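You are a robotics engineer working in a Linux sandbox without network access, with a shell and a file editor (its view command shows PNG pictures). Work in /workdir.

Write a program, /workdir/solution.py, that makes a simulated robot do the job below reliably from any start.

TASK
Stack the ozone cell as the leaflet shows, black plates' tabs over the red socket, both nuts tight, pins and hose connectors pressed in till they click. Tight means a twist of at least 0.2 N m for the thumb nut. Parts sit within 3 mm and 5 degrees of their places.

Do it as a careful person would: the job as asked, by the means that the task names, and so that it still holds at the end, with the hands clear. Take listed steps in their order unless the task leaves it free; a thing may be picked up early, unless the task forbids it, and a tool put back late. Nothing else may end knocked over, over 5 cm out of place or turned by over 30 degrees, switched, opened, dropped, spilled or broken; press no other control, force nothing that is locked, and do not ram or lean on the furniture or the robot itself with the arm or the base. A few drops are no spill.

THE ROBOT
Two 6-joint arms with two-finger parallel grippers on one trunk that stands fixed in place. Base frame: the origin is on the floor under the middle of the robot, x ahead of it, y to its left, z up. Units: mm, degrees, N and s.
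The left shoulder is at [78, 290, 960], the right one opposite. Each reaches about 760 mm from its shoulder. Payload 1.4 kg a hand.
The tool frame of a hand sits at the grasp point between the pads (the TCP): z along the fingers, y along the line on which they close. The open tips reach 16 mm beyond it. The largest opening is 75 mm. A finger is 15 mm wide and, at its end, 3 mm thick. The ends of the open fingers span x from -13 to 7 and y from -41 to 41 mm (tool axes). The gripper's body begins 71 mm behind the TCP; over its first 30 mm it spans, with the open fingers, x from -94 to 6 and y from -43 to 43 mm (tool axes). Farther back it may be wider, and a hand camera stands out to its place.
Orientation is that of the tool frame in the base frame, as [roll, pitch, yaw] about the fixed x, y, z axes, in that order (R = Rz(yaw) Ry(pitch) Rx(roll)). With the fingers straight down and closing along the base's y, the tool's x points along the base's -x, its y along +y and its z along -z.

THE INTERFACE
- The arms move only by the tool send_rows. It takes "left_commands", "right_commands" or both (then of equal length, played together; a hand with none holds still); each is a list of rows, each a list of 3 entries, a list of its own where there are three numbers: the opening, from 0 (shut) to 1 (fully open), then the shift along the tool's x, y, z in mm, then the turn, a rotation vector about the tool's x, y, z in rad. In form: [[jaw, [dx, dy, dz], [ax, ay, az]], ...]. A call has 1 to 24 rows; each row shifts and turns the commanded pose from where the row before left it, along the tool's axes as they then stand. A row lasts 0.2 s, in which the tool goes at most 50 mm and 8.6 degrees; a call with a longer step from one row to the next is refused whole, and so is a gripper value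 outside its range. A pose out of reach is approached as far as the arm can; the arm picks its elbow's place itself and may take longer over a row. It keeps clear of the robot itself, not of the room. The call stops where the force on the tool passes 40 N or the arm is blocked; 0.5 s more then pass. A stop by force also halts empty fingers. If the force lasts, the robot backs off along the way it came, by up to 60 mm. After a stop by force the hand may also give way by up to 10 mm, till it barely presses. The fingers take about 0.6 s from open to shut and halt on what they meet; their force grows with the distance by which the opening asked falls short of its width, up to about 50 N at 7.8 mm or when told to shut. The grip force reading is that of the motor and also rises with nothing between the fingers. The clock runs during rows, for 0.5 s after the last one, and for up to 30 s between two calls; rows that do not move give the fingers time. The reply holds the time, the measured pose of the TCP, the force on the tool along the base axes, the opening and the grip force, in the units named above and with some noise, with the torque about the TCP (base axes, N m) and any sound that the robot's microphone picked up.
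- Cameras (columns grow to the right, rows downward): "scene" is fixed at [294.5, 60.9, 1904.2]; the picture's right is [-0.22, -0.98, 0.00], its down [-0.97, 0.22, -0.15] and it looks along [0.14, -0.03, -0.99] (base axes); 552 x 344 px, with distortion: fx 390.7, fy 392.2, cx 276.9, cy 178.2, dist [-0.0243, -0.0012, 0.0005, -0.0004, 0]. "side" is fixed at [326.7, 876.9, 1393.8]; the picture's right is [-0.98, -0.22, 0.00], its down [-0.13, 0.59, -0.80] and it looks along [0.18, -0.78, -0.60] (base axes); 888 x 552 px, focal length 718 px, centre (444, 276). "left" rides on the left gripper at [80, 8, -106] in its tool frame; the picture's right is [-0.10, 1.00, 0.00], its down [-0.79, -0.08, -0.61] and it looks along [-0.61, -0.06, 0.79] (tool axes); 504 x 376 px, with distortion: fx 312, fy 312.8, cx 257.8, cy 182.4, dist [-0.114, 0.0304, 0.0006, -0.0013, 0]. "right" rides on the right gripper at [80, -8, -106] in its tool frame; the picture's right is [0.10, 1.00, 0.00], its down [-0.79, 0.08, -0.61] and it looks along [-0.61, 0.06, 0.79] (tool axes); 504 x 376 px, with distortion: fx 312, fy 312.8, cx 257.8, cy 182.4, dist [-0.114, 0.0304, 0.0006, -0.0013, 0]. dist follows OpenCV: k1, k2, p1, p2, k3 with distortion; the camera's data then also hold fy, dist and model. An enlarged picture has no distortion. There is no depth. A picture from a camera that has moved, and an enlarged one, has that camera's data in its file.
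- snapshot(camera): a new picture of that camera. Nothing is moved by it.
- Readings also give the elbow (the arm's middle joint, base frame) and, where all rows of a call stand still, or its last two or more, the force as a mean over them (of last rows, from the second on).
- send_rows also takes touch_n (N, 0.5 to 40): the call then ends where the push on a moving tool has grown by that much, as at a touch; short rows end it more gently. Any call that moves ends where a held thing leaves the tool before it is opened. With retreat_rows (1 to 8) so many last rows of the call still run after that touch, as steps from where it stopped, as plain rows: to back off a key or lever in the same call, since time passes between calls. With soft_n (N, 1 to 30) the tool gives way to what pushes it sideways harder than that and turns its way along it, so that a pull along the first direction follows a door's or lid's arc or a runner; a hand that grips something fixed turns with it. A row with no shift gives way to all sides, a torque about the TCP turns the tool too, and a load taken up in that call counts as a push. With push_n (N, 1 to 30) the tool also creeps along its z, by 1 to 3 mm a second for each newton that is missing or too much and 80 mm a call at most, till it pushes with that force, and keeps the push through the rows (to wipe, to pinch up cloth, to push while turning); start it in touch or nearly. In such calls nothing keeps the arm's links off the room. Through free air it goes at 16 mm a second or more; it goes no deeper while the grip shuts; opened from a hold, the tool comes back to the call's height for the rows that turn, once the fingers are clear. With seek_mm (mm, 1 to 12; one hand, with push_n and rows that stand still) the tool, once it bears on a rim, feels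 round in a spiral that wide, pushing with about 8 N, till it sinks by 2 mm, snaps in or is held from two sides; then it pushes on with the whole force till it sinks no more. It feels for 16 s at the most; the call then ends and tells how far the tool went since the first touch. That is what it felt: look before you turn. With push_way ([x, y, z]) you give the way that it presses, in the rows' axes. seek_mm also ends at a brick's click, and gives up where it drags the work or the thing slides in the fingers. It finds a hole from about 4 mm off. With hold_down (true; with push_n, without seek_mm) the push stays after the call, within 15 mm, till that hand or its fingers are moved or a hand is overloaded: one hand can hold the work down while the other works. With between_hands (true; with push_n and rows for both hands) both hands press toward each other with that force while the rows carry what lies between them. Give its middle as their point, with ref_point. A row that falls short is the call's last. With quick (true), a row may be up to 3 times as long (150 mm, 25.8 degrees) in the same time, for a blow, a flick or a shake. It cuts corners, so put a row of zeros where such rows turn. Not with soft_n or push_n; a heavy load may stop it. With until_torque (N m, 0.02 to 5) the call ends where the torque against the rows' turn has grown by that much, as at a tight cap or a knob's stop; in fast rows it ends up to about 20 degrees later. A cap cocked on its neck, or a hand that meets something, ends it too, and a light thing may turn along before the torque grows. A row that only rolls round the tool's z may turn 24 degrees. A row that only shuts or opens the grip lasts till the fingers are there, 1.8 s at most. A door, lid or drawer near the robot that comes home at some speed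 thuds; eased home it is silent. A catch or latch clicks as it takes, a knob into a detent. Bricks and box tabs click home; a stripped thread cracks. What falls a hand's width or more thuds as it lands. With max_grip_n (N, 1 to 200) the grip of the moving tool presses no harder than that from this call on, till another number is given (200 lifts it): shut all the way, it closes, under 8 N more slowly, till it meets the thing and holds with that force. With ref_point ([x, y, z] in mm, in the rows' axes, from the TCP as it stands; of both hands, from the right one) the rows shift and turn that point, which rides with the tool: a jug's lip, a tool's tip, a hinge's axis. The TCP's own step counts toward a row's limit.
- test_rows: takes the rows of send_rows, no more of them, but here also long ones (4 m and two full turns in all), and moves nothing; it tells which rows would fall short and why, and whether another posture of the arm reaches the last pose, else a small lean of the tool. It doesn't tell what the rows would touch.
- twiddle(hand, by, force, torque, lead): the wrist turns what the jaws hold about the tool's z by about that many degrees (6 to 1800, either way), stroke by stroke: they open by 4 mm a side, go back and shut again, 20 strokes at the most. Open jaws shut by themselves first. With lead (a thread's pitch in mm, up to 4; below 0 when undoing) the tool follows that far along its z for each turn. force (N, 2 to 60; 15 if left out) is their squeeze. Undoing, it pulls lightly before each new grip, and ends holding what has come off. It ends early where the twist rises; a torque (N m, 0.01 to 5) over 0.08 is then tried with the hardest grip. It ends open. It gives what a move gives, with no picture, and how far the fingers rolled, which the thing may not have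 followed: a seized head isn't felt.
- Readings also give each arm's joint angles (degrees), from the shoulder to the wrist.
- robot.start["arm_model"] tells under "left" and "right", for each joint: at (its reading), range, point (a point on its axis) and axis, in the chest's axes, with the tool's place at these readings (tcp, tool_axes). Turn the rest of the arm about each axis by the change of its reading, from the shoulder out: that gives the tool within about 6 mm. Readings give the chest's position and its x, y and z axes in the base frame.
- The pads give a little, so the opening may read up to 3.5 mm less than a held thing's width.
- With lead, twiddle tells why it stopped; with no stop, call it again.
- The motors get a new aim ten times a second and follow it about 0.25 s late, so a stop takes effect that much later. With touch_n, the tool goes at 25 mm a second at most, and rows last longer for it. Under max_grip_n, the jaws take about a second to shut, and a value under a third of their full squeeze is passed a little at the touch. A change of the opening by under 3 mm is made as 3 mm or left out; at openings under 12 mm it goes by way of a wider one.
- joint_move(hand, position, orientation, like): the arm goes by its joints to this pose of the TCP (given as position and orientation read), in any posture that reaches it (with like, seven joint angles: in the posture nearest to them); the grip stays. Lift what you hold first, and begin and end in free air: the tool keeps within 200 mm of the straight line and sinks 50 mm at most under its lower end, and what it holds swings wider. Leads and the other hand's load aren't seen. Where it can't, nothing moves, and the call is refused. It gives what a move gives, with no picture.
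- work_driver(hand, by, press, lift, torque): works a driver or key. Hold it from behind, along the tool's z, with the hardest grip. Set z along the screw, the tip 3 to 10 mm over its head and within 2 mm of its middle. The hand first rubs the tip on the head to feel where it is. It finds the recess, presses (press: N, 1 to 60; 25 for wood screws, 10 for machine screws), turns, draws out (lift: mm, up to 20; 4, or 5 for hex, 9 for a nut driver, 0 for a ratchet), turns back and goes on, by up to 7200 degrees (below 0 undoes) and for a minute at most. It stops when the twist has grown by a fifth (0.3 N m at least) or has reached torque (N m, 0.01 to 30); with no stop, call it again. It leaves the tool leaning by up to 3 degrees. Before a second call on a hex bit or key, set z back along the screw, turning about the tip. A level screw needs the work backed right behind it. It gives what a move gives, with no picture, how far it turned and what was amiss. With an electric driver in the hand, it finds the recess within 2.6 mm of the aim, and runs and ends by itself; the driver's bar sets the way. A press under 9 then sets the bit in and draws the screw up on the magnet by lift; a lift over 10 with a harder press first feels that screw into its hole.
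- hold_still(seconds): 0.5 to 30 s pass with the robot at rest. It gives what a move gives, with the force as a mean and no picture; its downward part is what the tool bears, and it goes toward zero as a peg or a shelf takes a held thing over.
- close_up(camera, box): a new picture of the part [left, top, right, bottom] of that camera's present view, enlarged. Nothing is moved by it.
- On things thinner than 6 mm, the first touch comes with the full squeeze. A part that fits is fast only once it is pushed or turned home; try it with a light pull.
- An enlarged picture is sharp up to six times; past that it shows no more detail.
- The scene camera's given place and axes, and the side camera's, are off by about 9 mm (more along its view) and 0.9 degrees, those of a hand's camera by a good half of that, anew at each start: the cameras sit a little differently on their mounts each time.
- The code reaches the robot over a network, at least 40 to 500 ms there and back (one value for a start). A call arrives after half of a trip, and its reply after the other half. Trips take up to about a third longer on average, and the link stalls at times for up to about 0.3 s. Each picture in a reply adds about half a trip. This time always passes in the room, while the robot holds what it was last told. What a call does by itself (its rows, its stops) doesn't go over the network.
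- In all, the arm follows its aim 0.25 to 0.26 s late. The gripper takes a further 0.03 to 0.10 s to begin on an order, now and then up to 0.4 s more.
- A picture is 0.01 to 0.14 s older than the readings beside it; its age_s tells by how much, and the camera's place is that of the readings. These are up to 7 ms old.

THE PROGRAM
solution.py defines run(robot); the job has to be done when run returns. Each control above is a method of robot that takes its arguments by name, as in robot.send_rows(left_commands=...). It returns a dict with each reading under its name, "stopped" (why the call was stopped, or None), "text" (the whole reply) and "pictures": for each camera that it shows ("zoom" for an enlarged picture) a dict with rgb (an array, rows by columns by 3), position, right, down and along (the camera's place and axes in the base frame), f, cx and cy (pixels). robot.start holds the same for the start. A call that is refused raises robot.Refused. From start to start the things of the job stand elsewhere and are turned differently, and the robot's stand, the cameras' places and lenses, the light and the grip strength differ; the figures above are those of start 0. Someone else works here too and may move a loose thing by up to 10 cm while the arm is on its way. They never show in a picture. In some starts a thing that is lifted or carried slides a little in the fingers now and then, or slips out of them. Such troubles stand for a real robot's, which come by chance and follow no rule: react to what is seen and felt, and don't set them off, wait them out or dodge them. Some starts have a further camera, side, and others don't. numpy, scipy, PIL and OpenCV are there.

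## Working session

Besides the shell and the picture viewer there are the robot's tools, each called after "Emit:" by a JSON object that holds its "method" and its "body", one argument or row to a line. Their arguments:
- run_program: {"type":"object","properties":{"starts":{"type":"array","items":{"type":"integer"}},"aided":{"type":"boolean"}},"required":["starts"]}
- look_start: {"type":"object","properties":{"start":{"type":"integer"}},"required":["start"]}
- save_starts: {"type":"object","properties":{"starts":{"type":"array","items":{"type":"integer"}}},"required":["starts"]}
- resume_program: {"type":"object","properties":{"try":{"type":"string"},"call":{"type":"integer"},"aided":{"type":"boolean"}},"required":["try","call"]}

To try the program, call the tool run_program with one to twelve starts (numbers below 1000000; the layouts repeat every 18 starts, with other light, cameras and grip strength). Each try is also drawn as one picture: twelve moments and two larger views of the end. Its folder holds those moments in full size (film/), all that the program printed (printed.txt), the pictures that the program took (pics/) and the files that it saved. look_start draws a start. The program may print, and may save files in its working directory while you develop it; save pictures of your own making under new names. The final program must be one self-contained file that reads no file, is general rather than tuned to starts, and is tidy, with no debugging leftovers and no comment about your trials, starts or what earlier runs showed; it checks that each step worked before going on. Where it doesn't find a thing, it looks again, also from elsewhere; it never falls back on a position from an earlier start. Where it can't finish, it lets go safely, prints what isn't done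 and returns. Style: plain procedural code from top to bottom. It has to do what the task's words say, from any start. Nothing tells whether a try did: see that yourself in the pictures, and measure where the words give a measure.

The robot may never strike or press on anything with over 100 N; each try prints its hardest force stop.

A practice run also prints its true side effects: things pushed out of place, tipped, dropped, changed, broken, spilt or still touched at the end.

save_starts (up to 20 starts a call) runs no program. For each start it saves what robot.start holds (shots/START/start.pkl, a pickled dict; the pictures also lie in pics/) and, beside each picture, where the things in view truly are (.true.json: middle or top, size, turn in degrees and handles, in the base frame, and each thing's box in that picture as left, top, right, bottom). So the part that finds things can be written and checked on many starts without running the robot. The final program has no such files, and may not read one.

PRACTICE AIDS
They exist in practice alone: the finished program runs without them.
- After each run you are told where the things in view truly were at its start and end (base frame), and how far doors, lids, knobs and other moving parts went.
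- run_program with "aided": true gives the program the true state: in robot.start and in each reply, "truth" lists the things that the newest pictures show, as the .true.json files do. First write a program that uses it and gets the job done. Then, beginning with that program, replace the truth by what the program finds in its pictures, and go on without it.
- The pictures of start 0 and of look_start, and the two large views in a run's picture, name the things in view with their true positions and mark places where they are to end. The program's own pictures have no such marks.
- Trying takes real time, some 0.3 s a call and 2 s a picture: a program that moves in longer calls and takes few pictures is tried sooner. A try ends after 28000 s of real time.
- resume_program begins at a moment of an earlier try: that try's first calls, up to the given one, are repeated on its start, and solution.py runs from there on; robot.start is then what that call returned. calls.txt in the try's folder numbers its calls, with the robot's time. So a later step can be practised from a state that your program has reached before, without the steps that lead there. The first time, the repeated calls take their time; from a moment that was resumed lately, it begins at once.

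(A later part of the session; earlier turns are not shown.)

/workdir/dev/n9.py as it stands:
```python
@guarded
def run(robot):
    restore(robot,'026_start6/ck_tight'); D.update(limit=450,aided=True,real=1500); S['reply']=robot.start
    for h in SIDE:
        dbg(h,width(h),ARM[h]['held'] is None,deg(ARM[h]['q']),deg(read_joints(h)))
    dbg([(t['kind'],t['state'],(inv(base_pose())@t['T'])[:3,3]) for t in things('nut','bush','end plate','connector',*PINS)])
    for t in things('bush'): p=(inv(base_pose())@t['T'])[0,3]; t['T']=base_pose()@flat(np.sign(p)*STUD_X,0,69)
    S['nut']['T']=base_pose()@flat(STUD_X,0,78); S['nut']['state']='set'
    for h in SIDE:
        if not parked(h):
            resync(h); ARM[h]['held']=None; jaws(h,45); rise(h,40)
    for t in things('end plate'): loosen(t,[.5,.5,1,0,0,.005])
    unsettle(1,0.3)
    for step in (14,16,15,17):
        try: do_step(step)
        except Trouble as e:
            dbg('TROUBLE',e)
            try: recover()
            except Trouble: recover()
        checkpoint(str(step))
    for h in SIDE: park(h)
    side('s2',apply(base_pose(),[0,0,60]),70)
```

View /workdir/tmp/a.png

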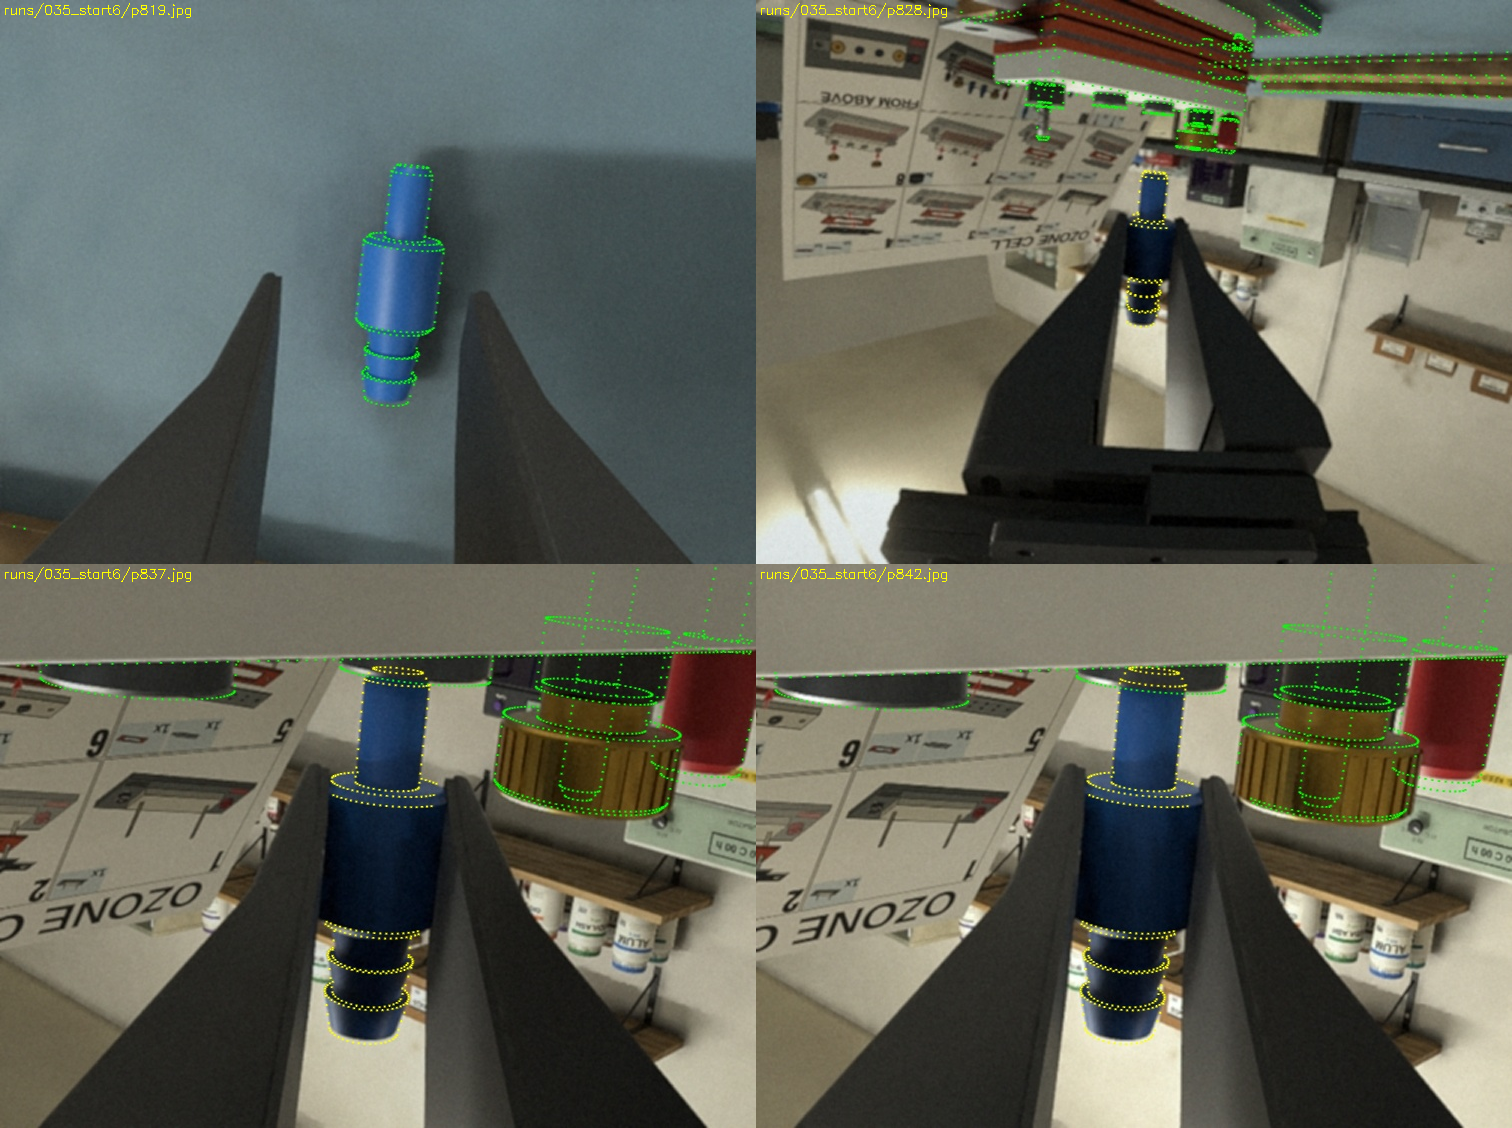

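```bash
cd /workdir; wc -l src/*.py dev/debug.py dev/n9.py dev/m1.py; cat src/10_geometry.py src/20_models.py
```

```text
   167 src/10_geometry.py
   144 src/20_models.py
   140 src/30_edges.py
   188 src/40_motion.py
   258 src/50_seeing.py
   296 src/55_survey.py
   316 src/60_planning.py
   235 src/70_handling.py
   214 src/75_fitting.py
    71 src/77_plugs.py
    80 src/80_job.py
    77 dev/debug.py
    22 dev/n9.py
     6 dev/m1.py
  2214 total
"""Builds the ozone cell: gaskets and plates, end plate, bushes, nuts, pins, hose connectors.

The overhead camera finds the parts roughly. The hand cameras then fit edge models to
them, which also tells how far the arms truly lie from their readings. Every part is
measured in the fingers before it is set down, and looked at again afterwards.
Lengths are in mm; poses are 4 x 4 matrices in the base frame.
"""
import cv2
import numpy as np
from scipy.spatial.transform import Rotation

rad, deg, norm = np.radians, np.degrees, np.linalg.norm
UP = np.array([0.0, 0.0, 1.0])
TABLE = 740.0
SIDE = {'left': 1.0, 'right': -1.0}
OTHER = {'left': 'right', 'right': 'left'}

S = {}        # the robot, its last reply and the estimate of the arms' errors
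ARM = {}      # per hand: commanded pose, jaw, camera mount, what it holds
THINGS = []   # everything known on the table


class Trouble(Exception):
    """A step did not work out."""


class Stopped(Trouble):
    """The robot ended a call early."""


# ---------------------------------------------------------------- geometry

def rx(a):
    c, s = np.cos(a), np.sin(a)
    return np.array([[1, 0, 0], [0, c, -s], [0, s, c]])


def ry(a):
    c, s = np.cos(a), np.sin(a)
    return np.array([[c, 0, s], [0, 1, 0], [-s, 0, c]])


def rz(a):
    c, s = np.cos(a), np.sin(a)
    return np.array([[c, -s, 0], [s, c, 0], [0, 0, 1]])


def rotm(v):
    return cv2.Rodrigues(np.asarray(v, float))[0]


def rotvec(R):
    return Rotation.from_matrix(R).as_rotvec()


def pose(R=np.eye(3), p=(0, 0, 0)):
    T = np.eye(4)
    T[:3, :3], T[:3, 3] = R, p
    return T


def flat(x, y, z, yaw=0.0):
    return pose(rz(yaw), (x, y, z))


def inv(T):
    return pose(T[:3, :3].T, -T[:3, :3].T @ T[:3, 3])


def apply(T, P):
    return np.asarray(P, float) @ T[:3, :3].T + T[:3, 3]


def nudged(T, x):
    """T, shifted and turned along its own axes by the six numbers x."""
    return T @ pose(rotm(x[3:]), x[:3])


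def twist(D):
    return np.r_[D[:3, 3], rotvec(D[:3, :3])]


def shifted(T, v):
    return pose(T[:3, :3], T[:3, 3] + v)


def raised(T, dz):
    return shifted(T, UP * dz)


def yaw_of(T):
    return np.arctan2(T[1, 0], T[0, 0])


def wrap(a):
    return (a + np.pi) % (2 * np.pi) - np.pi


def unit(v):
    return v / norm(v)


def heading(a):
    return np.array([np.cos(a), np.sin(a), 0.0])


def downward(yaw, lean=0.0, way=0.0):
    """Tool axes with the fingers down, turned by yaw, and leant to point toward the azimuth way."""
    return rotm(heading(way - np.pi / 2) * lean) @ rz(yaw) @ np.diag([-1.0, 1.0, -1.0])


# ---------------------------------------------------------------- kinematics

JOINT_LOW = rad([-140, -80, 24, -87, -87, -117])
JOINT_HIGH = rad([140, 115, 172, 87, 87, 117])


def shoulder(hand):
    return np.array([60.0, 300.0 * SIDE[hand], 960.0])


def bearing(hand, p):
    d = p - shoulder(hand)
    return np.arctan2(d[1], d[0])


def reach_to(hand, p):
    return norm((p - shoulder(hand))[:2])


def forward(hand, q):
    R = rz(q[0])
    p = shoulder(hand) + R @ [20, 0, 0]
    for angle, link in zip(q[1:4], ([0, 0, 264], [-60, 0, 245], [0, 0, 74])):
        R = R @ ry(angle)
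        p = p + R @ link
    R = R @ rx(q[4]) @ rz(q[5])
    return pose(R, p + R @ [44, 0, 166.4])


def inverse(hand, T):
    """Joint angles for one tool pose or many, elbow up; NaN where a pose is out of reach."""
    R = T[..., :3, :3]
    w = R @ [-44, 0, -166.4] + T[..., :3, 3] - shoulder(hand)
    turn = np.arctan2(w[..., 1], w[..., 0])
    c, s = np.cos(turn)[..., None], np.sin(turn)[..., None]
    ahead, aside = c * R[..., 0, :] + s * R[..., 1, :], c * R[..., 1, :] - s * R[..., 0, :]
    pitch = np.arctan2(ahead[..., 2], R[..., 2, 2]) % (2 * np.pi)
    r, z = np.hypot(w[..., 0], w[..., 1]) - 20 - 74 * np.sin(pitch), w[..., 2] - 74 * np.cos(pitch)
    fore = np.hypot(60, 245)
    c = (r * r + z * z - 264 ** 2 - fore ** 2) / (2 * 264 * fore)
    bend = np.where(np.abs(c) <= 1, np.arccos(c.clip(-1, 1)), np.nan)
    upper = np.arctan2(r, z) - np.arctan2(fore * np.sin(bend), 264 + fore * c)
    elbow = bend + np.arctan2(60, 245)
    return np.stack([turn, upper, elbow, pitch - upper - elbow,
                     -np.arcsin(aside[..., 2].clip(-1, 1)), np.arctan2(aside[..., 0], aside[..., 1])], -1)


def jacobian(hand, q):
    """Motion of the TCP and turn of the tool, in base axes, for each joint."""
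    T = forward(hand, q)
    J = np.zeros((6, 6))
    for j, e in enumerate(np.eye(6) * 1e-5):
        U = forward(hand, q + e)
        D = U[:3, :3] @ T[:3, :3].T
        J[:, j] = np.r_[U[:3, 3] - T[:3, 3], D[2, 1], D[0, 2], D[1, 0]] / 1e-5
    return J
# ---------------------------------------------------------------- shapes of the parts

def box(x0, x1, y0, y1, z0, z1, foot=True):
    return 'box', np.array([x0, y0, z0], float), np.array([x1, y1, z1], float), foot


def rod(x, r, z0, z1, foot=True, top=None):
    return 'rod', x, 0.0, r, z0, z1, foot, r if top is None else top


def ring(x, y, r, z):
    return 'ring', x, y, r, z


def frame(x0, x1, y0, y1, z):
    return 'frame', x0, x1, y0, y1, z


FLAT = ('gasket', 'black plate', 'grey plate', 'end plate')
PINS = ('red pin', 'black pin')
THICK = dict(zip(FLAT, (5.0, 2.0, 2.0, 12.0)))
STUD_X, SOCKET_X, PORT_X = 62.0, 98.5, 20.0
FEET, BED_Z, STUD_Z, SOCKET_Z = 4.0, 24.0, 94.5, 22.0

PLATE = ([box(-75, 75, -26, 26, 0, 2), box(74, 109, -12, 12, 0, 2), ring(SOCKET_X, 0, 5, 2)]
         + [ring(x, 0, 4, 2) for x in (-STUD_X, STUD_X)]
         + [ring(x, y, 3, 2) for x in (-36, -12, 12, 36) for y in (-8, 8)])
PIN = [rod(0, 1.8, 0, 2.5, top=3), rod(0, 3, 2.5, 58, False), rod(0, 6, 58, 59.5, top=7.5), rod(0, 7.5, 59.5, 80, False),
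       rod(0, 7.5, 80, 82, False, 5.5)]
SHAPE = {
    'gasket': [box(-75, 75, -26, 26, 0, 5), frame(-46, 46, -16, 16, 5),
               ring(STUD_X, 0, 4, 5), ring(-STUD_X, 0, 4, 5)],
    'black plate': PLATE,
    'grey plate': PLATE,
    'end plate': [box(-75, 75, -26, 26, 0, 12)]
    + [s for k in (-1, 1) for s in (ring(k * STUD_X, 0, 4, 12), rod(k * PORT_X, 9, 12, 18),
                                    ring(k * PORT_X, 0, 4.3, 18))],
    'base': [box(-119.4, 119.4, -49.7, 49.7, 0, 10), box(-75, 75, -26, 26, 10, BED_Z)]
    + [s for k in (-1, 1) for s in (rod(k * STUD_X, 3, BED_Z, 77), rod(k * STUD_X, 3, 77, 93, False),
                                    rod(k * STUD_X, 3, 93, STUD_Z, False, 2), rod(k * SOCKET_X, 10, 10, SOCKET_Z),
                                    ring(k * SOCKET_X, 0, 3.2, SOCKET_Z),
                                    frame(k * SOCKET_X - 18, k * SOCKET_X + 18, 29, 43, 10.2))],
    'bush': [rod(0, 8.8, 0, 9.9), ring(0, 0, 3.6, 10)],
    'nut': [rod(0, 8, 0, 5.2), rod(0, 13, 5.2, 15.3), rod(0, 13, 15.3, 16, False, 12.4), ring(0, 0, 3.2, 16)],
    'red pin': PIN,
    'black pin': PIN,
    'connector': [rod(0, 3, 0, 1.3, top=4), rod(0, 4, 1.3, 14, False), rod(0, 7, 14, 15, top=8), rod(0, 8, 15, 31, False),
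                  rod(0, 8, 31, 32, False, 7), rod(0, 5, 32, 37.2, False), rod(0, 5.6, 37.2, 42.3, top=4.6),
                  rod(0, 5.6, 42.3, 47.5, top=4.6), ring(0, 0, 3, 47.5)],
    'holder': [box(-100, 100, -22.5, 22.5, 0, 35)],
    'rack': [box(-59, 59, -156, 156, 0, 5), box(-59, -49, -156, 156, 5, 17), box(49, 59, -156, 156, 5, 17)],
    'small rack': [box(-59, 59, -32, 32, 0, 5), box(-59, -49, -32, 32, 5, 17), box(49, 59, -32, 32, 5, 17)],
}

# Corners of a finger: x, thickness outward from the pad, z.
FINGER = np.array([[6, 0, 16], [7.4, 1.9, 14.6], [8.3, 6.4, -13.5], [7.6, 24.9, -55],
                   [-8.7, 0, 16.8], [-36.3, 0, -30]])
FINGER_EDGES = [(0, 1), (1, 2), (2, 3), (0, 4), (4, 5)]


def finger(points, side, width):
    return np.asarray(points, float) * [1, side, 1] + [0, side * width / 2, 0]


def segment(a, b, step):
    a, b = np.array(a, float), np.array(b, float)
    n = max(1, int(norm(b - a) / step))
    return a + np.outer((np.arange(n) + 0.5) / n, b - a), np.tile(unit(b - a), (n, 1))


def circle(x, y, r, z, step):
    n = max(12, int(3 * np.pi * r / step))
    a = np.arange(n) * 2 * np.pi / n
    return (np.c_[x + r * np.cos(a), y + r * np.sin(a), np.full(n, z)],
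            np.c_[-np.sin(a), np.cos(a), np.zeros(n)])


def hidden(shape, eye, P, grow=-0.3):
    """Which of the points P lie behind the shape's solids as seen from the eye."""
    d = P - eye
    d = np.where(np.abs(d) < 1e-9, 1e-9, d)
    end = 1 - 0.6 / norm(d, axis=1)
    out = np.zeros(len(P), bool)
    for s in shape:
        if s[0] == 'part':
            back = inv(s[2])
            out |= hidden(s[1], apply(back, eye), apply(back, P), grow)
            continue
        if s[0] == 'box':
            a, b = (s[1] - grow - eye) / d, (s[2] + grow - eye) / d
            t0, t1 = np.minimum(a, b).max(1), np.maximum(a, b).min(1)
        elif s[0] == 'rod':
            o = eye[:2] - s[1:3]
            A, B = (d[:, :2] ** 2).sum(1), d[:, :2] @ o
            root = np.sqrt(np.maximum(B * B - A * (o @ o - (min(s[3], s[7]) + grow) ** 2), 0))
            a, b = (s[4] - grow - eye[2]) / d[:, 2], (s[5] + grow - eye[2]) / d[:, 2]
            t0 = np.maximum((-B - root) / A, np.minimum(a, b))
            t1 = np.minimum((-B + root) / A, np.maximum(a, b))
        else:
            continue
        out |= (t0 < t1) & (t0 < end) & (t1 > 0)
    return out


def outline(shape, eye, step):
    """Points and tangents along those edges of a shape that the eye sees."""
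    E = []
    for s in shape:
        if s[0] == 'part':
            P, t = outline(s[1], apply(inv(s[2]), eye), step)
            E.append((apply(s[2], P), t @ s[2][:3, :3].T))
        elif s[0] == 'line':
            E.append(segment(s[1], s[2], step))
        elif s[0] == 'ring':
            E.append(circle(*s[1:], step))
        elif s[0] == 'frame':
            _, x0, x1, y0, y1, z = s
            c = [(x0, y0, z), (x1, y0, z), (x1, y1, z), (x0, y1, z)]
            E += [segment(c[i - 1], c[i], step) for i in range(4)]
        elif s[0] == 'box':
            (x0, y0, z0), (x1, y1, z1) = s[1], s[2]
            c = [(x0, y0), (x1, y0), (x1, y1), (x0, y1)]
            faces = [eye[1] < y0, eye[0] > x1, eye[1] > y1, eye[0] < x0]
            for i in range(4):
                a, b = c[i], c[(i + 1) % 4]
                E.append(segment((*a, z1), (*b, z1), step))
                if faces[i] and s[3]:
                    E.append(segment((*a, z0), (*b, z0), step))
                if (faces[i] or faces[i - 1]) and z1 - z0 > 6:
                    E.append(segment((*a, z0), (*a, z1), step))
        else:
            _, x, y, r0, z0, z1, foot, r1 = s
            for r, z, cap in [(r1, z1, eye[2] > z1)] + [(r0, z0, eye[2] < z0)] * foot:
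                P, t = circle(x, y, r, z, step)
                m = cap | (((eye[:2] - P[:, :2]) * (P[:, :2] - [x, y])).sum(1) > 0)
                E.append((P[m], t[m]))
            o = eye[:2] - [x, y]
            graze = (r0 + (r1 - r0) * (eye[2] - z0) / (z1 - z0)) / max(norm(o), 1e-6)
            if abs(graze) < 0.95:
                for a in np.arctan2(o[1], o[0]) + np.array([1, -1]) * np.arccos(graze):
                    E.append(segment([x, y, z0] + r0 * heading(a), [x, y, z1] + r1 * heading(a), step))
    P, t = (np.concatenate(a) for a in zip(*E))
    m = ~hidden(shape, eye, P)
    return P[m], t[m]
```

```bash
cd /workdir; cat src/40_motion.py src/50_seeing.py
```

```text
# ---------------------------------------------------------------- moving the arms

# How far friction keeps a moving joint behind its aim, how far off it can hold a resting one,
# and how stiff the joints are (N mm per rad).
FRICTION = rad([0.18, 0.75, 0.25, 0.22, 0.22, 0.24])
STICTION = rad([0.3, 0.9, 0.75, 0.5, 0.45, 0.4])
STIFFNESS = np.array([80e3, 80e3, 80e3, 10e3, 10e3, 10e3])
# Joints come to rest most evenly when they always make their last motion the same way.
LAST_WAY = np.array([1, 1, 1, -1, 1, 1])
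SHOULDER = np.eye(6)[1]


def call(name, **arguments):
    S['reply'] = getattr(S['robot'], name)(**arguments)
    return S['reply']


def reading(hand):
    reply = S['reply']
    R = Rotation.from_euler('xyz', reply[hand + '_orientation'], degrees=True).as_matrix()
    return pose(R, reply[hand + '_position'])


def read_joints(hand):
    q = inverse(hand, reading(hand))
    if np.isnan(q).any():
        a, s = rad(S['reply'][hand + '_joint angles']), SIDE[hand]
        q = np.array([-s * a[0], a[1], a[3], a[4], -s * (a[5] - np.pi / 2), -s * a[6]])
    return q


def offsets(hand):
    """How far the joints truly stand from their readings."""
    x = S['x'][ARM[hand]['slot']:][:12]
    return x[:6] + x[6:]


def shift_of(hand):
    """How far the shoulder truly stands from its given place."""
    return S['x'][ARM[hand]['slot'] + 12:][:3]


def true_pose(hand, q):
    return shifted(forward(hand, q + offsets(hand)), shift_of(hand))


def true_joints(hand, T):
    """The readings at which the tool truly has this pose, or these poses; NaN where out of reach."""
    return inverse(hand, pose(p=-shift_of(hand)) @ T) - offsets(hand)


def tool(hand):
    """Where the tool truly is."""
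    return true_pose(hand, read_joints(hand))


def aim(hand):
    """Where the tool is truly meant to be."""
    return true_pose(hand, ARM[hand]['q'])


def joints_for(hand, T):
    q = true_joints(hand, T)
    if not ((q > JOINT_LOW) & (q < JOINT_HIGH)).all():
        raise Trouble('a pose is out of reach')
    return q


def width(hand):
    return S['reply'][hand + '_grip_width']


def resync(hand):
    ARM[hand].update(q=read_joints(hand), sent=reading(hand), way=np.zeros(6), push=np.zeros(6))


def rows_to(hand, q):
    """Rows that take the arm on to the joint aim q, making up for sag and friction."""
    arm, rows = ARM[hand], []
    arm['way'] = np.clip(arm['way'] + 4 * (q - arm['q']) / FRICTION, -1, 1)
    arm['q'] = q
    goal = forward(hand, q + arm['trim'] + arm['push'] + FRICTION * arm['way'])
    whole = twist(inv(arm['sent']) @ goal)
    for left in range(int(max(norm(whole[:3]) / 49, deg(norm(whole[3:])) / 8.4)) + 1, 0, -1):
        # The robot takes rows to 0.1 mm and 0.01 degrees; what is cut off goes into the next row.
        move = twist(inv(arm['sent']) @ goal) / left
        move = np.r_[move[:3].round(1), rad(deg(move[3:]).round(2))]
        rows.append([arm['jaw'], move[:3].tolist(), move[3:].tolist()])
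        arm['sent'] = nudged(arm['sent'], move)
    return rows


def play(hand, path, pace=1.0, **options):
    """Send the arm through joint aims, in rows short enough."""
    rows = []
    for q in path:
        last = ARM[hand]['q']
        a, b = forward(hand, last), forward(hand, q)
        n = int(max(norm((b - a)[:3, 3]) / 42, deg(np.abs(q - last).max()) / 7, deg(norm(twist(inv(a) @ b)[3:])) / 7) / pace) + 1
        for k in range(1, n + 1):
            rows += rows_to(hand, last + (q - last) * k / n)
    for i in range(0, len(rows), 24):
        send(hand, rows[i:i + 24], **options)


def send(hand, rows, **options):
    stopped = call('send_rows', **{hand + '_commands': rows}, **options)['stopped']
    if stopped:
        resync(hand)
        raise Stopped(f'the {hand} arm was stopped: {stopped}')


def jaws(hand, opening, force=200):
    ARM[hand]['jaw'] = float(np.clip(opening / 75, 0, 1))
    send(hand, [[ARM[hand]['jaw'], [0, 0, 0], [0, 0, 0]]], max_grip_n=force)
    return width(hand)


def line(hand, T, step=8.0):
    """Go straight to T in steps of about so many mm, slowing down at the end."""
    A = aim(hand)
    way, turn = (T - A)[:3, 3], rotvec(A[:3, :3].T @ T[:3, :3])
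    n = int(max(norm(way) / step, deg(norm(turn)) / 5)) + 1
    speeds = np.r_[np.ones(n), 0.7, 0.45, 0.25, 0.1, 0]
    play(hand, [joints_for(hand, pose(A[:3, :3] @ rotm(turn * s), A[:3, 3] + way * s))
                for s in np.cumsum(speeds) / speeds.sum()])


def retrim(hand, share=1.0):
    """Aim further by what the joints now fall short."""
    arm = ARM[hand]
    arm['trim'] = np.clip(arm['trim'] + share * (arm['q'] - read_joints(hand)), -2 * STICTION, 2 * STICTION)


def swung(hand, q, dz):
    """These joints with only the shoulder turned, so that the tool rises by about dz."""
    return q - SHOULDER * dz / reach_to(hand, forward(hand, q)[:3, 3])


def risen(hand, q, dz):
    """These joints with the tool straight higher by dz where the arm reaches that, else swung higher."""
    up = true_joints(hand, raised(true_pose(hand, q), dz))
    return up if (up > JOINT_LOW + rad([3, 3, 8, 3, 3, 3])).all() and (up < JOINT_HIGH - rad(3)).all() else swung(hand, q, dz)


def rise(hand, dz, step=8.0):
    q, n = ARM[hand]['q'], int(dz / step) + 1
    top = risen(hand, q, dz)
    play(hand, [q + (top - q) * min(k / n, 1) for k in range(1, n + 3)])


def landing_miss(hand, T, points):
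    """By how much points that ride with the tool would miss their places at T, if only the shoulder went on."""
    q, goal = read_joints(hand), apply(T, points)
    for _ in range(2):
        q = swung(hand, q, (goal - apply(true_pose(hand, q), points))[:, 2].mean())
    return (apply(true_pose(hand, q), points) - goal)[:, :2]


def hover(hand, T, height, points, tolerance, tries=6):
    """Come to rest so that the shoulder alone, going down by height, takes the tool to T."""
    q = swung(hand, joints_for(hand, T), height)
    back = q - 2 * STICTION * LAST_WAY
    for k in range(tries):
        play(hand, [back] * 3 + [q + (back - q) * (1 - s) ** 2 for s in np.arange(1, 13) / 12] + [q], pace=0.4)
        miss = norm(landing_miss(hand, T, points), axis=1).max()
        if miss < tolerance * (1 + 0.15 * k) and abs((q - read_joints(hand))[1]) < rad(0.5):
            break
        retrim(hand, 0.9 if k == 0 else 0.6)
    return miss


def sink(hand, depth, step=2.0):
    """Go down by the shoulder alone."""
    q, n = ARM[hand]['q'], int(depth / step) + 1
    play(hand, [swung(hand, q, -depth * min(k / n, 1)) for k in range(1, n + 2)])


def bear_down(hand, force, point):
    """Aim the joints beyond where they stand, so that this point of the tool presses down with about this force."""
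    arm = ARM[hand]
    lever = aim(hand)[:3, :3] @ point
    before, after = arm['push'], -force * carried(jacobian(hand, arm['q'] + offsets(hand)), lever)[2] / STIFFNESS
    rows = []
    for share in (0.4, 0.8, 1, 1, 1):
        arm['push'] = before + share * (after - before)
        rows += rows_to(hand, arm['q'])
    send(hand, rows)
# ---------------------------------------------------------------- keeping track of arms, cameras and things

# One Kalman filter holds the error of the overhead camera, each arm's fixed joint offsets, the part
# of them that changes with posture, its shoulder's shift, and each thing's pose (in base axes).
FIXED_SD = rad([1, 1.2, 1.5, 4, 3, 4])
DRIFT_SD = rad([0.2, 0.3, 0.3, 0.35, 0.35, 0.35])
PLAY_SD = rad([0.1, 0.05, 0.05, 0.06, 0.06, 0.1])
FIT_SD = np.r_[0.2, 0.2, 0.4, rad([0.25, 0.2, 0.12])]
RESTING = np.r_[0.4, rad([0.3, 0.3])]
OCCLUDERS = [[[7, 0, 17.5], [-10, 0, 17.5], [8.5, 3.5, 16], [-10, 3.5, 16], [9, 7.5, -14], [9, 0, -14],
              [-29, 0, -14], [-29, 7.5, -14]],
             [[9, 7.5, -14], [9, 0, -14], [-29, 0, -14], [-29, 7.5, -14], [9, 27, -56], [9, 0, -56],
              [-60, 0, -56], [-60, 27, -56]],
             [[9, 27, -56], [9, 0, -56], [-60, 0, -56], [-60, 27, -56], [9, 40, -75], [-95, 40, -69],
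              [-95, 0, -69], [9, 0, -75]]]


def new_slot(sd):
    slot = len(S['x'])
    S['x'], S['P'] = np.r_[S['x'], np.zeros(len(sd))], np.pad(S['P'], (0, len(sd)))
    S['P'][slot:, slot:] = np.diag(np.square(sd))
    return slot


def set_pose(thing, T, shift, turn=5.0, resting=RESTING):
    """Start afresh with a thing's pose, known to within shift mm and turn degrees."""
    i = slice(thing['slot'], thing['slot'] + 6)
    S['P'][i, :] = S['P'][:, i] = 0
    S['P'][i, i] = np.diag(np.square(np.r_[shift, shift, resting, rad(turn)]))
    thing['T'] = T


def add_thing(kind, T, shift, turn=5.0):
    thing = {'kind': kind, 'shape': SHAPE[kind], 'slot': new_slot(np.ones(6)), 'state': 'loose'}
    set_pose(thing, T, shift, turn)
    THINGS.append(thing)
    return thing


def things(*kinds, state=None):
    return [t for t in THINGS if t['kind'] in kinds and state in (None, t['state'])]


def moved_by(T, x):
    return pose(rotm(x[3:]) @ T[:3, :3], T[:3, 3] + x[:3])


def loosen(thing, sd):
    """A thing may have moved by about this much; a held one in the tool's axes, about the TCP."""
    i = slice(thing['slot'], thing['slot'] + 6)
    S['P'][i, i] += np.diag(np.square(sd))


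def unsettle(shift, turn):
    """The base may have slid by about so many mm and degrees, with all that is on it."""
    base = things('base')[0]
    J = np.zeros((len(S['x']), 3))
    for t in [base] + [t for t in THINGS if t['state'] == 'set']:
        J[t['slot'] + np.array([0, 1, 5]), [0, 1, 2]] = 1
        J[t['slot']:t['slot'] + 3, 2] = np.cross(UP, (t['T'] - base['T'])[:3, 3])
    S['P'] += J @ np.diag(np.square([shift, shift, rad(turn)])) @ J.T


def tool_motion(hand, q):
    """The tool's true pose, and its motion per unit of each state."""
    J, slot = np.zeros((6, len(S['x']))), ARM[hand]['slot']
    J[:, slot:slot + 15] = np.c_[np.tile(jacobian(hand, q + offsets(hand)), 2), np.eye(6, 3)]
    return true_pose(hand, q), J


def carried(J, arm):
    """The same motions, as seen at a point that lies so far from theirs."""
    return np.r_[J[:3] + np.cross(J[3:].T, arm).T, J[3:]]


def camera_of(pic):
    """The camera's true pose, and its motion per unit of each state."""
    if 'hand' not in pic:
        return moved_by(given_pose(pic), S['x'][:6]), np.eye(6, len(S['x']))
    T, J = tool_motion(pic['hand'], pic['q'])
    C = T @ ARM[pic['hand']]['mount']
    return C, carried(J, (C - T)[:3, 3])


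def motion_of(thing):
    """A thing's motion per unit of each state; brings a held thing's pose up to date."""
    if thing['state'] != 'held':
        return np.eye(6, len(S['x']), thing['slot'])
    T, J = tool_motion(thing['hand'], read_joints(thing['hand']))
    J[:, thing['slot']:thing['slot'] + 6] = np.kron(np.eye(2), T[:3, :3])
    thing['T'] = T @ thing['grip']
    return carried(J, (thing['T'] - T)[:3, 3])


def expected(pic, thing):
    """A thing's pose in the camera, and how it changes (along its own axes) with the states."""
    own, (C, J) = motion_of(thing), camera_of(pic)
    return inv(C) @ thing['T'], np.kron(np.eye(2), thing['T'][:3, :3].T) @ (own - carried(J, (thing['T'] - C)[:3, 3]))


def fit_spread(thing, T):
    """Errors of a fit that its edges don't show; a small thing's distance is the least sure."""
    sight = np.r_[inv(T)[:3, 3], 0, 0, 0] * (0.002 if thing['kind'] in ('base', *FLAT) else 0.008)
    return np.diag(FIT_SD ** 2) + np.outer(sight, sight)


def correct(dx):
    S['x'] = S['x'] + dx
    for t in THINGS:
        step = dx[t['slot']:t['slot'] + 6]
        if t['state'] == 'held':
            t['grip'] = pose(rotm(step[3:]), step[:3]) @ t['grip']
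        else:
            t['T'] = moved_by(t['T'], step)


def absorb(pic, thing, seen, H):
    """Correct all states by a thing's pose as fitted in a picture, with information H."""
    H = np.linalg.solve(np.eye(6) + H @ fit_spread(thing, seen), H)
    dx = np.zeros(len(S['x']))
    for _ in range(3):
        T, J = expected(pic, thing)
        K = S['P'] @ J.T @ np.linalg.solve(np.eye(6) + H @ J @ S['P'] @ J.T, H)
        step = K @ (twist(inv(T) @ seen) + J @ dx) - dx
        correct(step)
        dx += step
    P = S['P'] - K @ J @ S['P']
    S['P'] = (P + P.T) / 2


def absorb_touch(thing, z):
    """Correct all states by knowing that a held thing rests so high over the base."""
    base = things('base')[0]
    J = motion_of(thing)[2] - motion_of(base)[2]
    miss = z - (inv(base['T']) @ thing['T'])[2, 3]
    if abs(miss) < 3:
        K = S['P'] @ J / (J @ S['P'] @ J + 0.4 ** 2)
        correct(K * miss)
        S['P'] -= np.outer(K, J @ S['P'])


def age(hand, q):
    """Let the changing part of an arm's offsets fade with the way it has gone since its last picture."""
    arm = ARM[hand]
    way = norm(q - arm['seen at'])
    keep = np.exp(-way / rad(40))
    i = slice(arm['slot'] + 6, arm['slot'] + 12)
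    S['x'][i] *= keep
    S['P'][i, :] *= keep
    S['P'][:, i] *= keep
    S['P'][i, i] += np.diag((1 - keep ** 2) * DRIFT_SD ** 2 + min(1.0, way / rad(0.5)) * PLAY_SD ** 2)
    arm['seen at'] = q


def photo(hand, centre=None, span=None):
    """A picture from a hand; with a centre, enlarged to about span mm round that point."""
    arm = ARM[hand]
    if centre is None:
        pic = call_camera('snapshot', camera=hand)
    else:
        c = apply(inv(tool(hand) @ arm['mount']), centre)
        h, w = arm['lens']['rgb'].shape[:2]
        half = np.array([w, h]) / 2 * np.clip(span * arm['lens']['f'] / max(c[2], 30) / h, 0.25, 0.9)
        mid = np.clip(pixels(arm['lens'], c), half, [w, h] - half)
        pic = call_camera('close_up', camera=hand, box=[int(v) for v in np.r_[mid - half, mid + half]])
    pic.update(hand=hand, q=read_joints(hand))
    age(hand, pic['q'])
    back = inv(arm['mount'])
    for side in (-1, 1):
        for corners in OCCLUDERS:
            c = apply(back, finger(corners, side, width(hand)))
            c[:, 2] = np.maximum(c[:, 2], 15)
            hull = cv2.convexHull(pixels(pic, c).clip(-3000, 3000).round().astype(np.int32))
            cv2.fillConvexPoly(pic['free'], hull, 0)
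    body = pixels(pic, apply(back, [[x, y, z] for x, z in ((10, -66), (-95, -66), (10, -95)) for y in (-60, 0, 60)]))
    cv2.fillConvexPoly(pic['free'], cv2.convexHull(body.clip(-3000, 3000).round().astype(np.int32)), 0)
    pic['free'] = cv2.erode(pic['free'], np.ones((5, 5), np.uint8))
    return pic


def call_camera(name, **arguments):
    pictures = getattr(S['robot'], name)(**arguments)['pictures']
    return prepared(pictures['zoom' if name == 'close_up' else arguments['camera']])


def set_screens(pic, but):
    """Note which other things may hide edges in this picture."""
    back = inv(camera_of(pic)[0])
    for t in THINGS:
        motion_of(t)
    pic['screens'] = [(t['shape'], back @ t['T']) for t in THINGS
                      if t is not but and t['state'] != 'lost' and norm((t['T'] - but['T'])[:2, 3]) < 200]


def observe(pic, thing, least=0.55, start=None):
    """Find a resting thing near where it is expected and correct the states; gives the share of edges found."""
    set_screens(pic, thing)
    T0, J = expected(pic, thing)
    spread = J @ S['P'] @ J.T + fit_spread(thing, T0)
    sd = np.sqrt(np.diag(spread))
    T = T0 if start is None else start
    upright = int(np.abs(thing['T'][2, :3]).argmax())
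    level = [k for k in range(3) if k != upright]
    doubt = sd[level].max() + sd[3:][level].max() * (upright == 2) * norm(middle_of(thing['kind'], np.eye(4)))
    if start is None and doubt * pic['f'] / norm(T0[:3, 3]) > 2.5:
        turn = 0 if upright == 2 and len(turns_of(thing['kind'])) > 2 else 2 * int(min(1.5 * deg(sd[3 + upright]), 6))
        T = search(pic, thing['shape'], T0, min(3 * doubt, 35), turn, axes=level, about=upright)[0]
    T, share, count, H = fit(pic, thing['shape'], T, np.linalg.inv(spread), T0=T0)
    miss = twist(inv(T0) @ T)
    S['last fit'] = (T, share, count, miss @ np.linalg.solve(spread, miss))
    if count < 20 or share < least or miss @ np.linalg.solve(spread, miss) > 50:
        return 0.0
    absorb(pic, thing, T, H / 2)
    return share


def in_view(pic, thing):
    set_screens(pic, thing)
    T = expected(pic, thing)[0]
    return norm(T[:3, 3]) < 420 and len(edge_points(pic, thing['shape'], T)[0]) > (60 if thing['kind'] in FLAT else 22)


def observe_all(pic, but=None):
    """Correct the states by all resting things in a picture, the large ones first; gives those that were found."""
    top = sorted(things(*FLAT, state='set'), key=lambda t: t['T'][2, 3])[-2:]
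    resting = things(*FLAT, state='loose') + top + things('base') + things('nut', 'bush', state='loose')
    return [t for t in resting if t is not but and in_view(pic, t) and observe(pic, t, 0.5 if t['kind'] == 'base' and top else 0.7)]


def get_bearings(pic):
    """With the arm's errors still unknown, find all large things in view as one shape. True where that worked."""
    group = [t for t in things('base', *FLAT, state='loose') if in_view(pic, t)]
    if not group:
        return False
    lead = max(group, key=lambda t: len(edge_points(pic, t['shape'], expected(pic, t)[0])[0]))
    shape = [('part', t['shape'], inv(lead['T']) @ t['T']) for t in group]
    pic['screens'] = []
    T = search(pic, shape, expected(pic, lead)[0], 40, 12, blur=3)[0]
    T = fit(pic, shape, T, [20, 20, 20, 0.1, 0.1, 0.1], spans=(10, 8, 6, 4, 3, 2))[0]
    return observe(pic, lead, 0.7, start=T) > 0


def begin(robot):
    S.clear(), ARM.clear(), THINGS.clear()
    S.update(robot=robot, reply=robot.start, x=np.zeros(0), P=np.zeros((0, 0)))
    new_slot(np.r_[8, 8, 12, rad([0.8, 0.8, 0.8])])
    for hand, side in SIDE.items():
        lens = robot.start['pictures'][hand]
        q = read_joints(hand)
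        mount = pose((inv(reading(hand)) @ given_pose(lens))[:3, :3], [80, 8 * side, -106.5])
        slot = new_slot(np.r_[FIXED_SD, DRIFT_SD, 6, 6, 6])
        # The readings are nearly true in position at a working pose, so the shift mostly undoes the offsets there.
        mix = np.eye(len(S['x']))
        mix[slot + 12:, slot:slot + 6] = -jacobian(hand, rad([0, 35, 90, 55, 0, 0]))[:3]
        S['P'] = mix @ S['P'] @ mix.T
        ARM[hand] = {'slot': slot, 'seen at': q, 'jaw': 1.0, 'held': None, 'trim': np.zeros(6),
                     'lens': lens, 'mount': fit_mount(prepared(lens), mount, width(hand))[0]}
        resync(hand)
```

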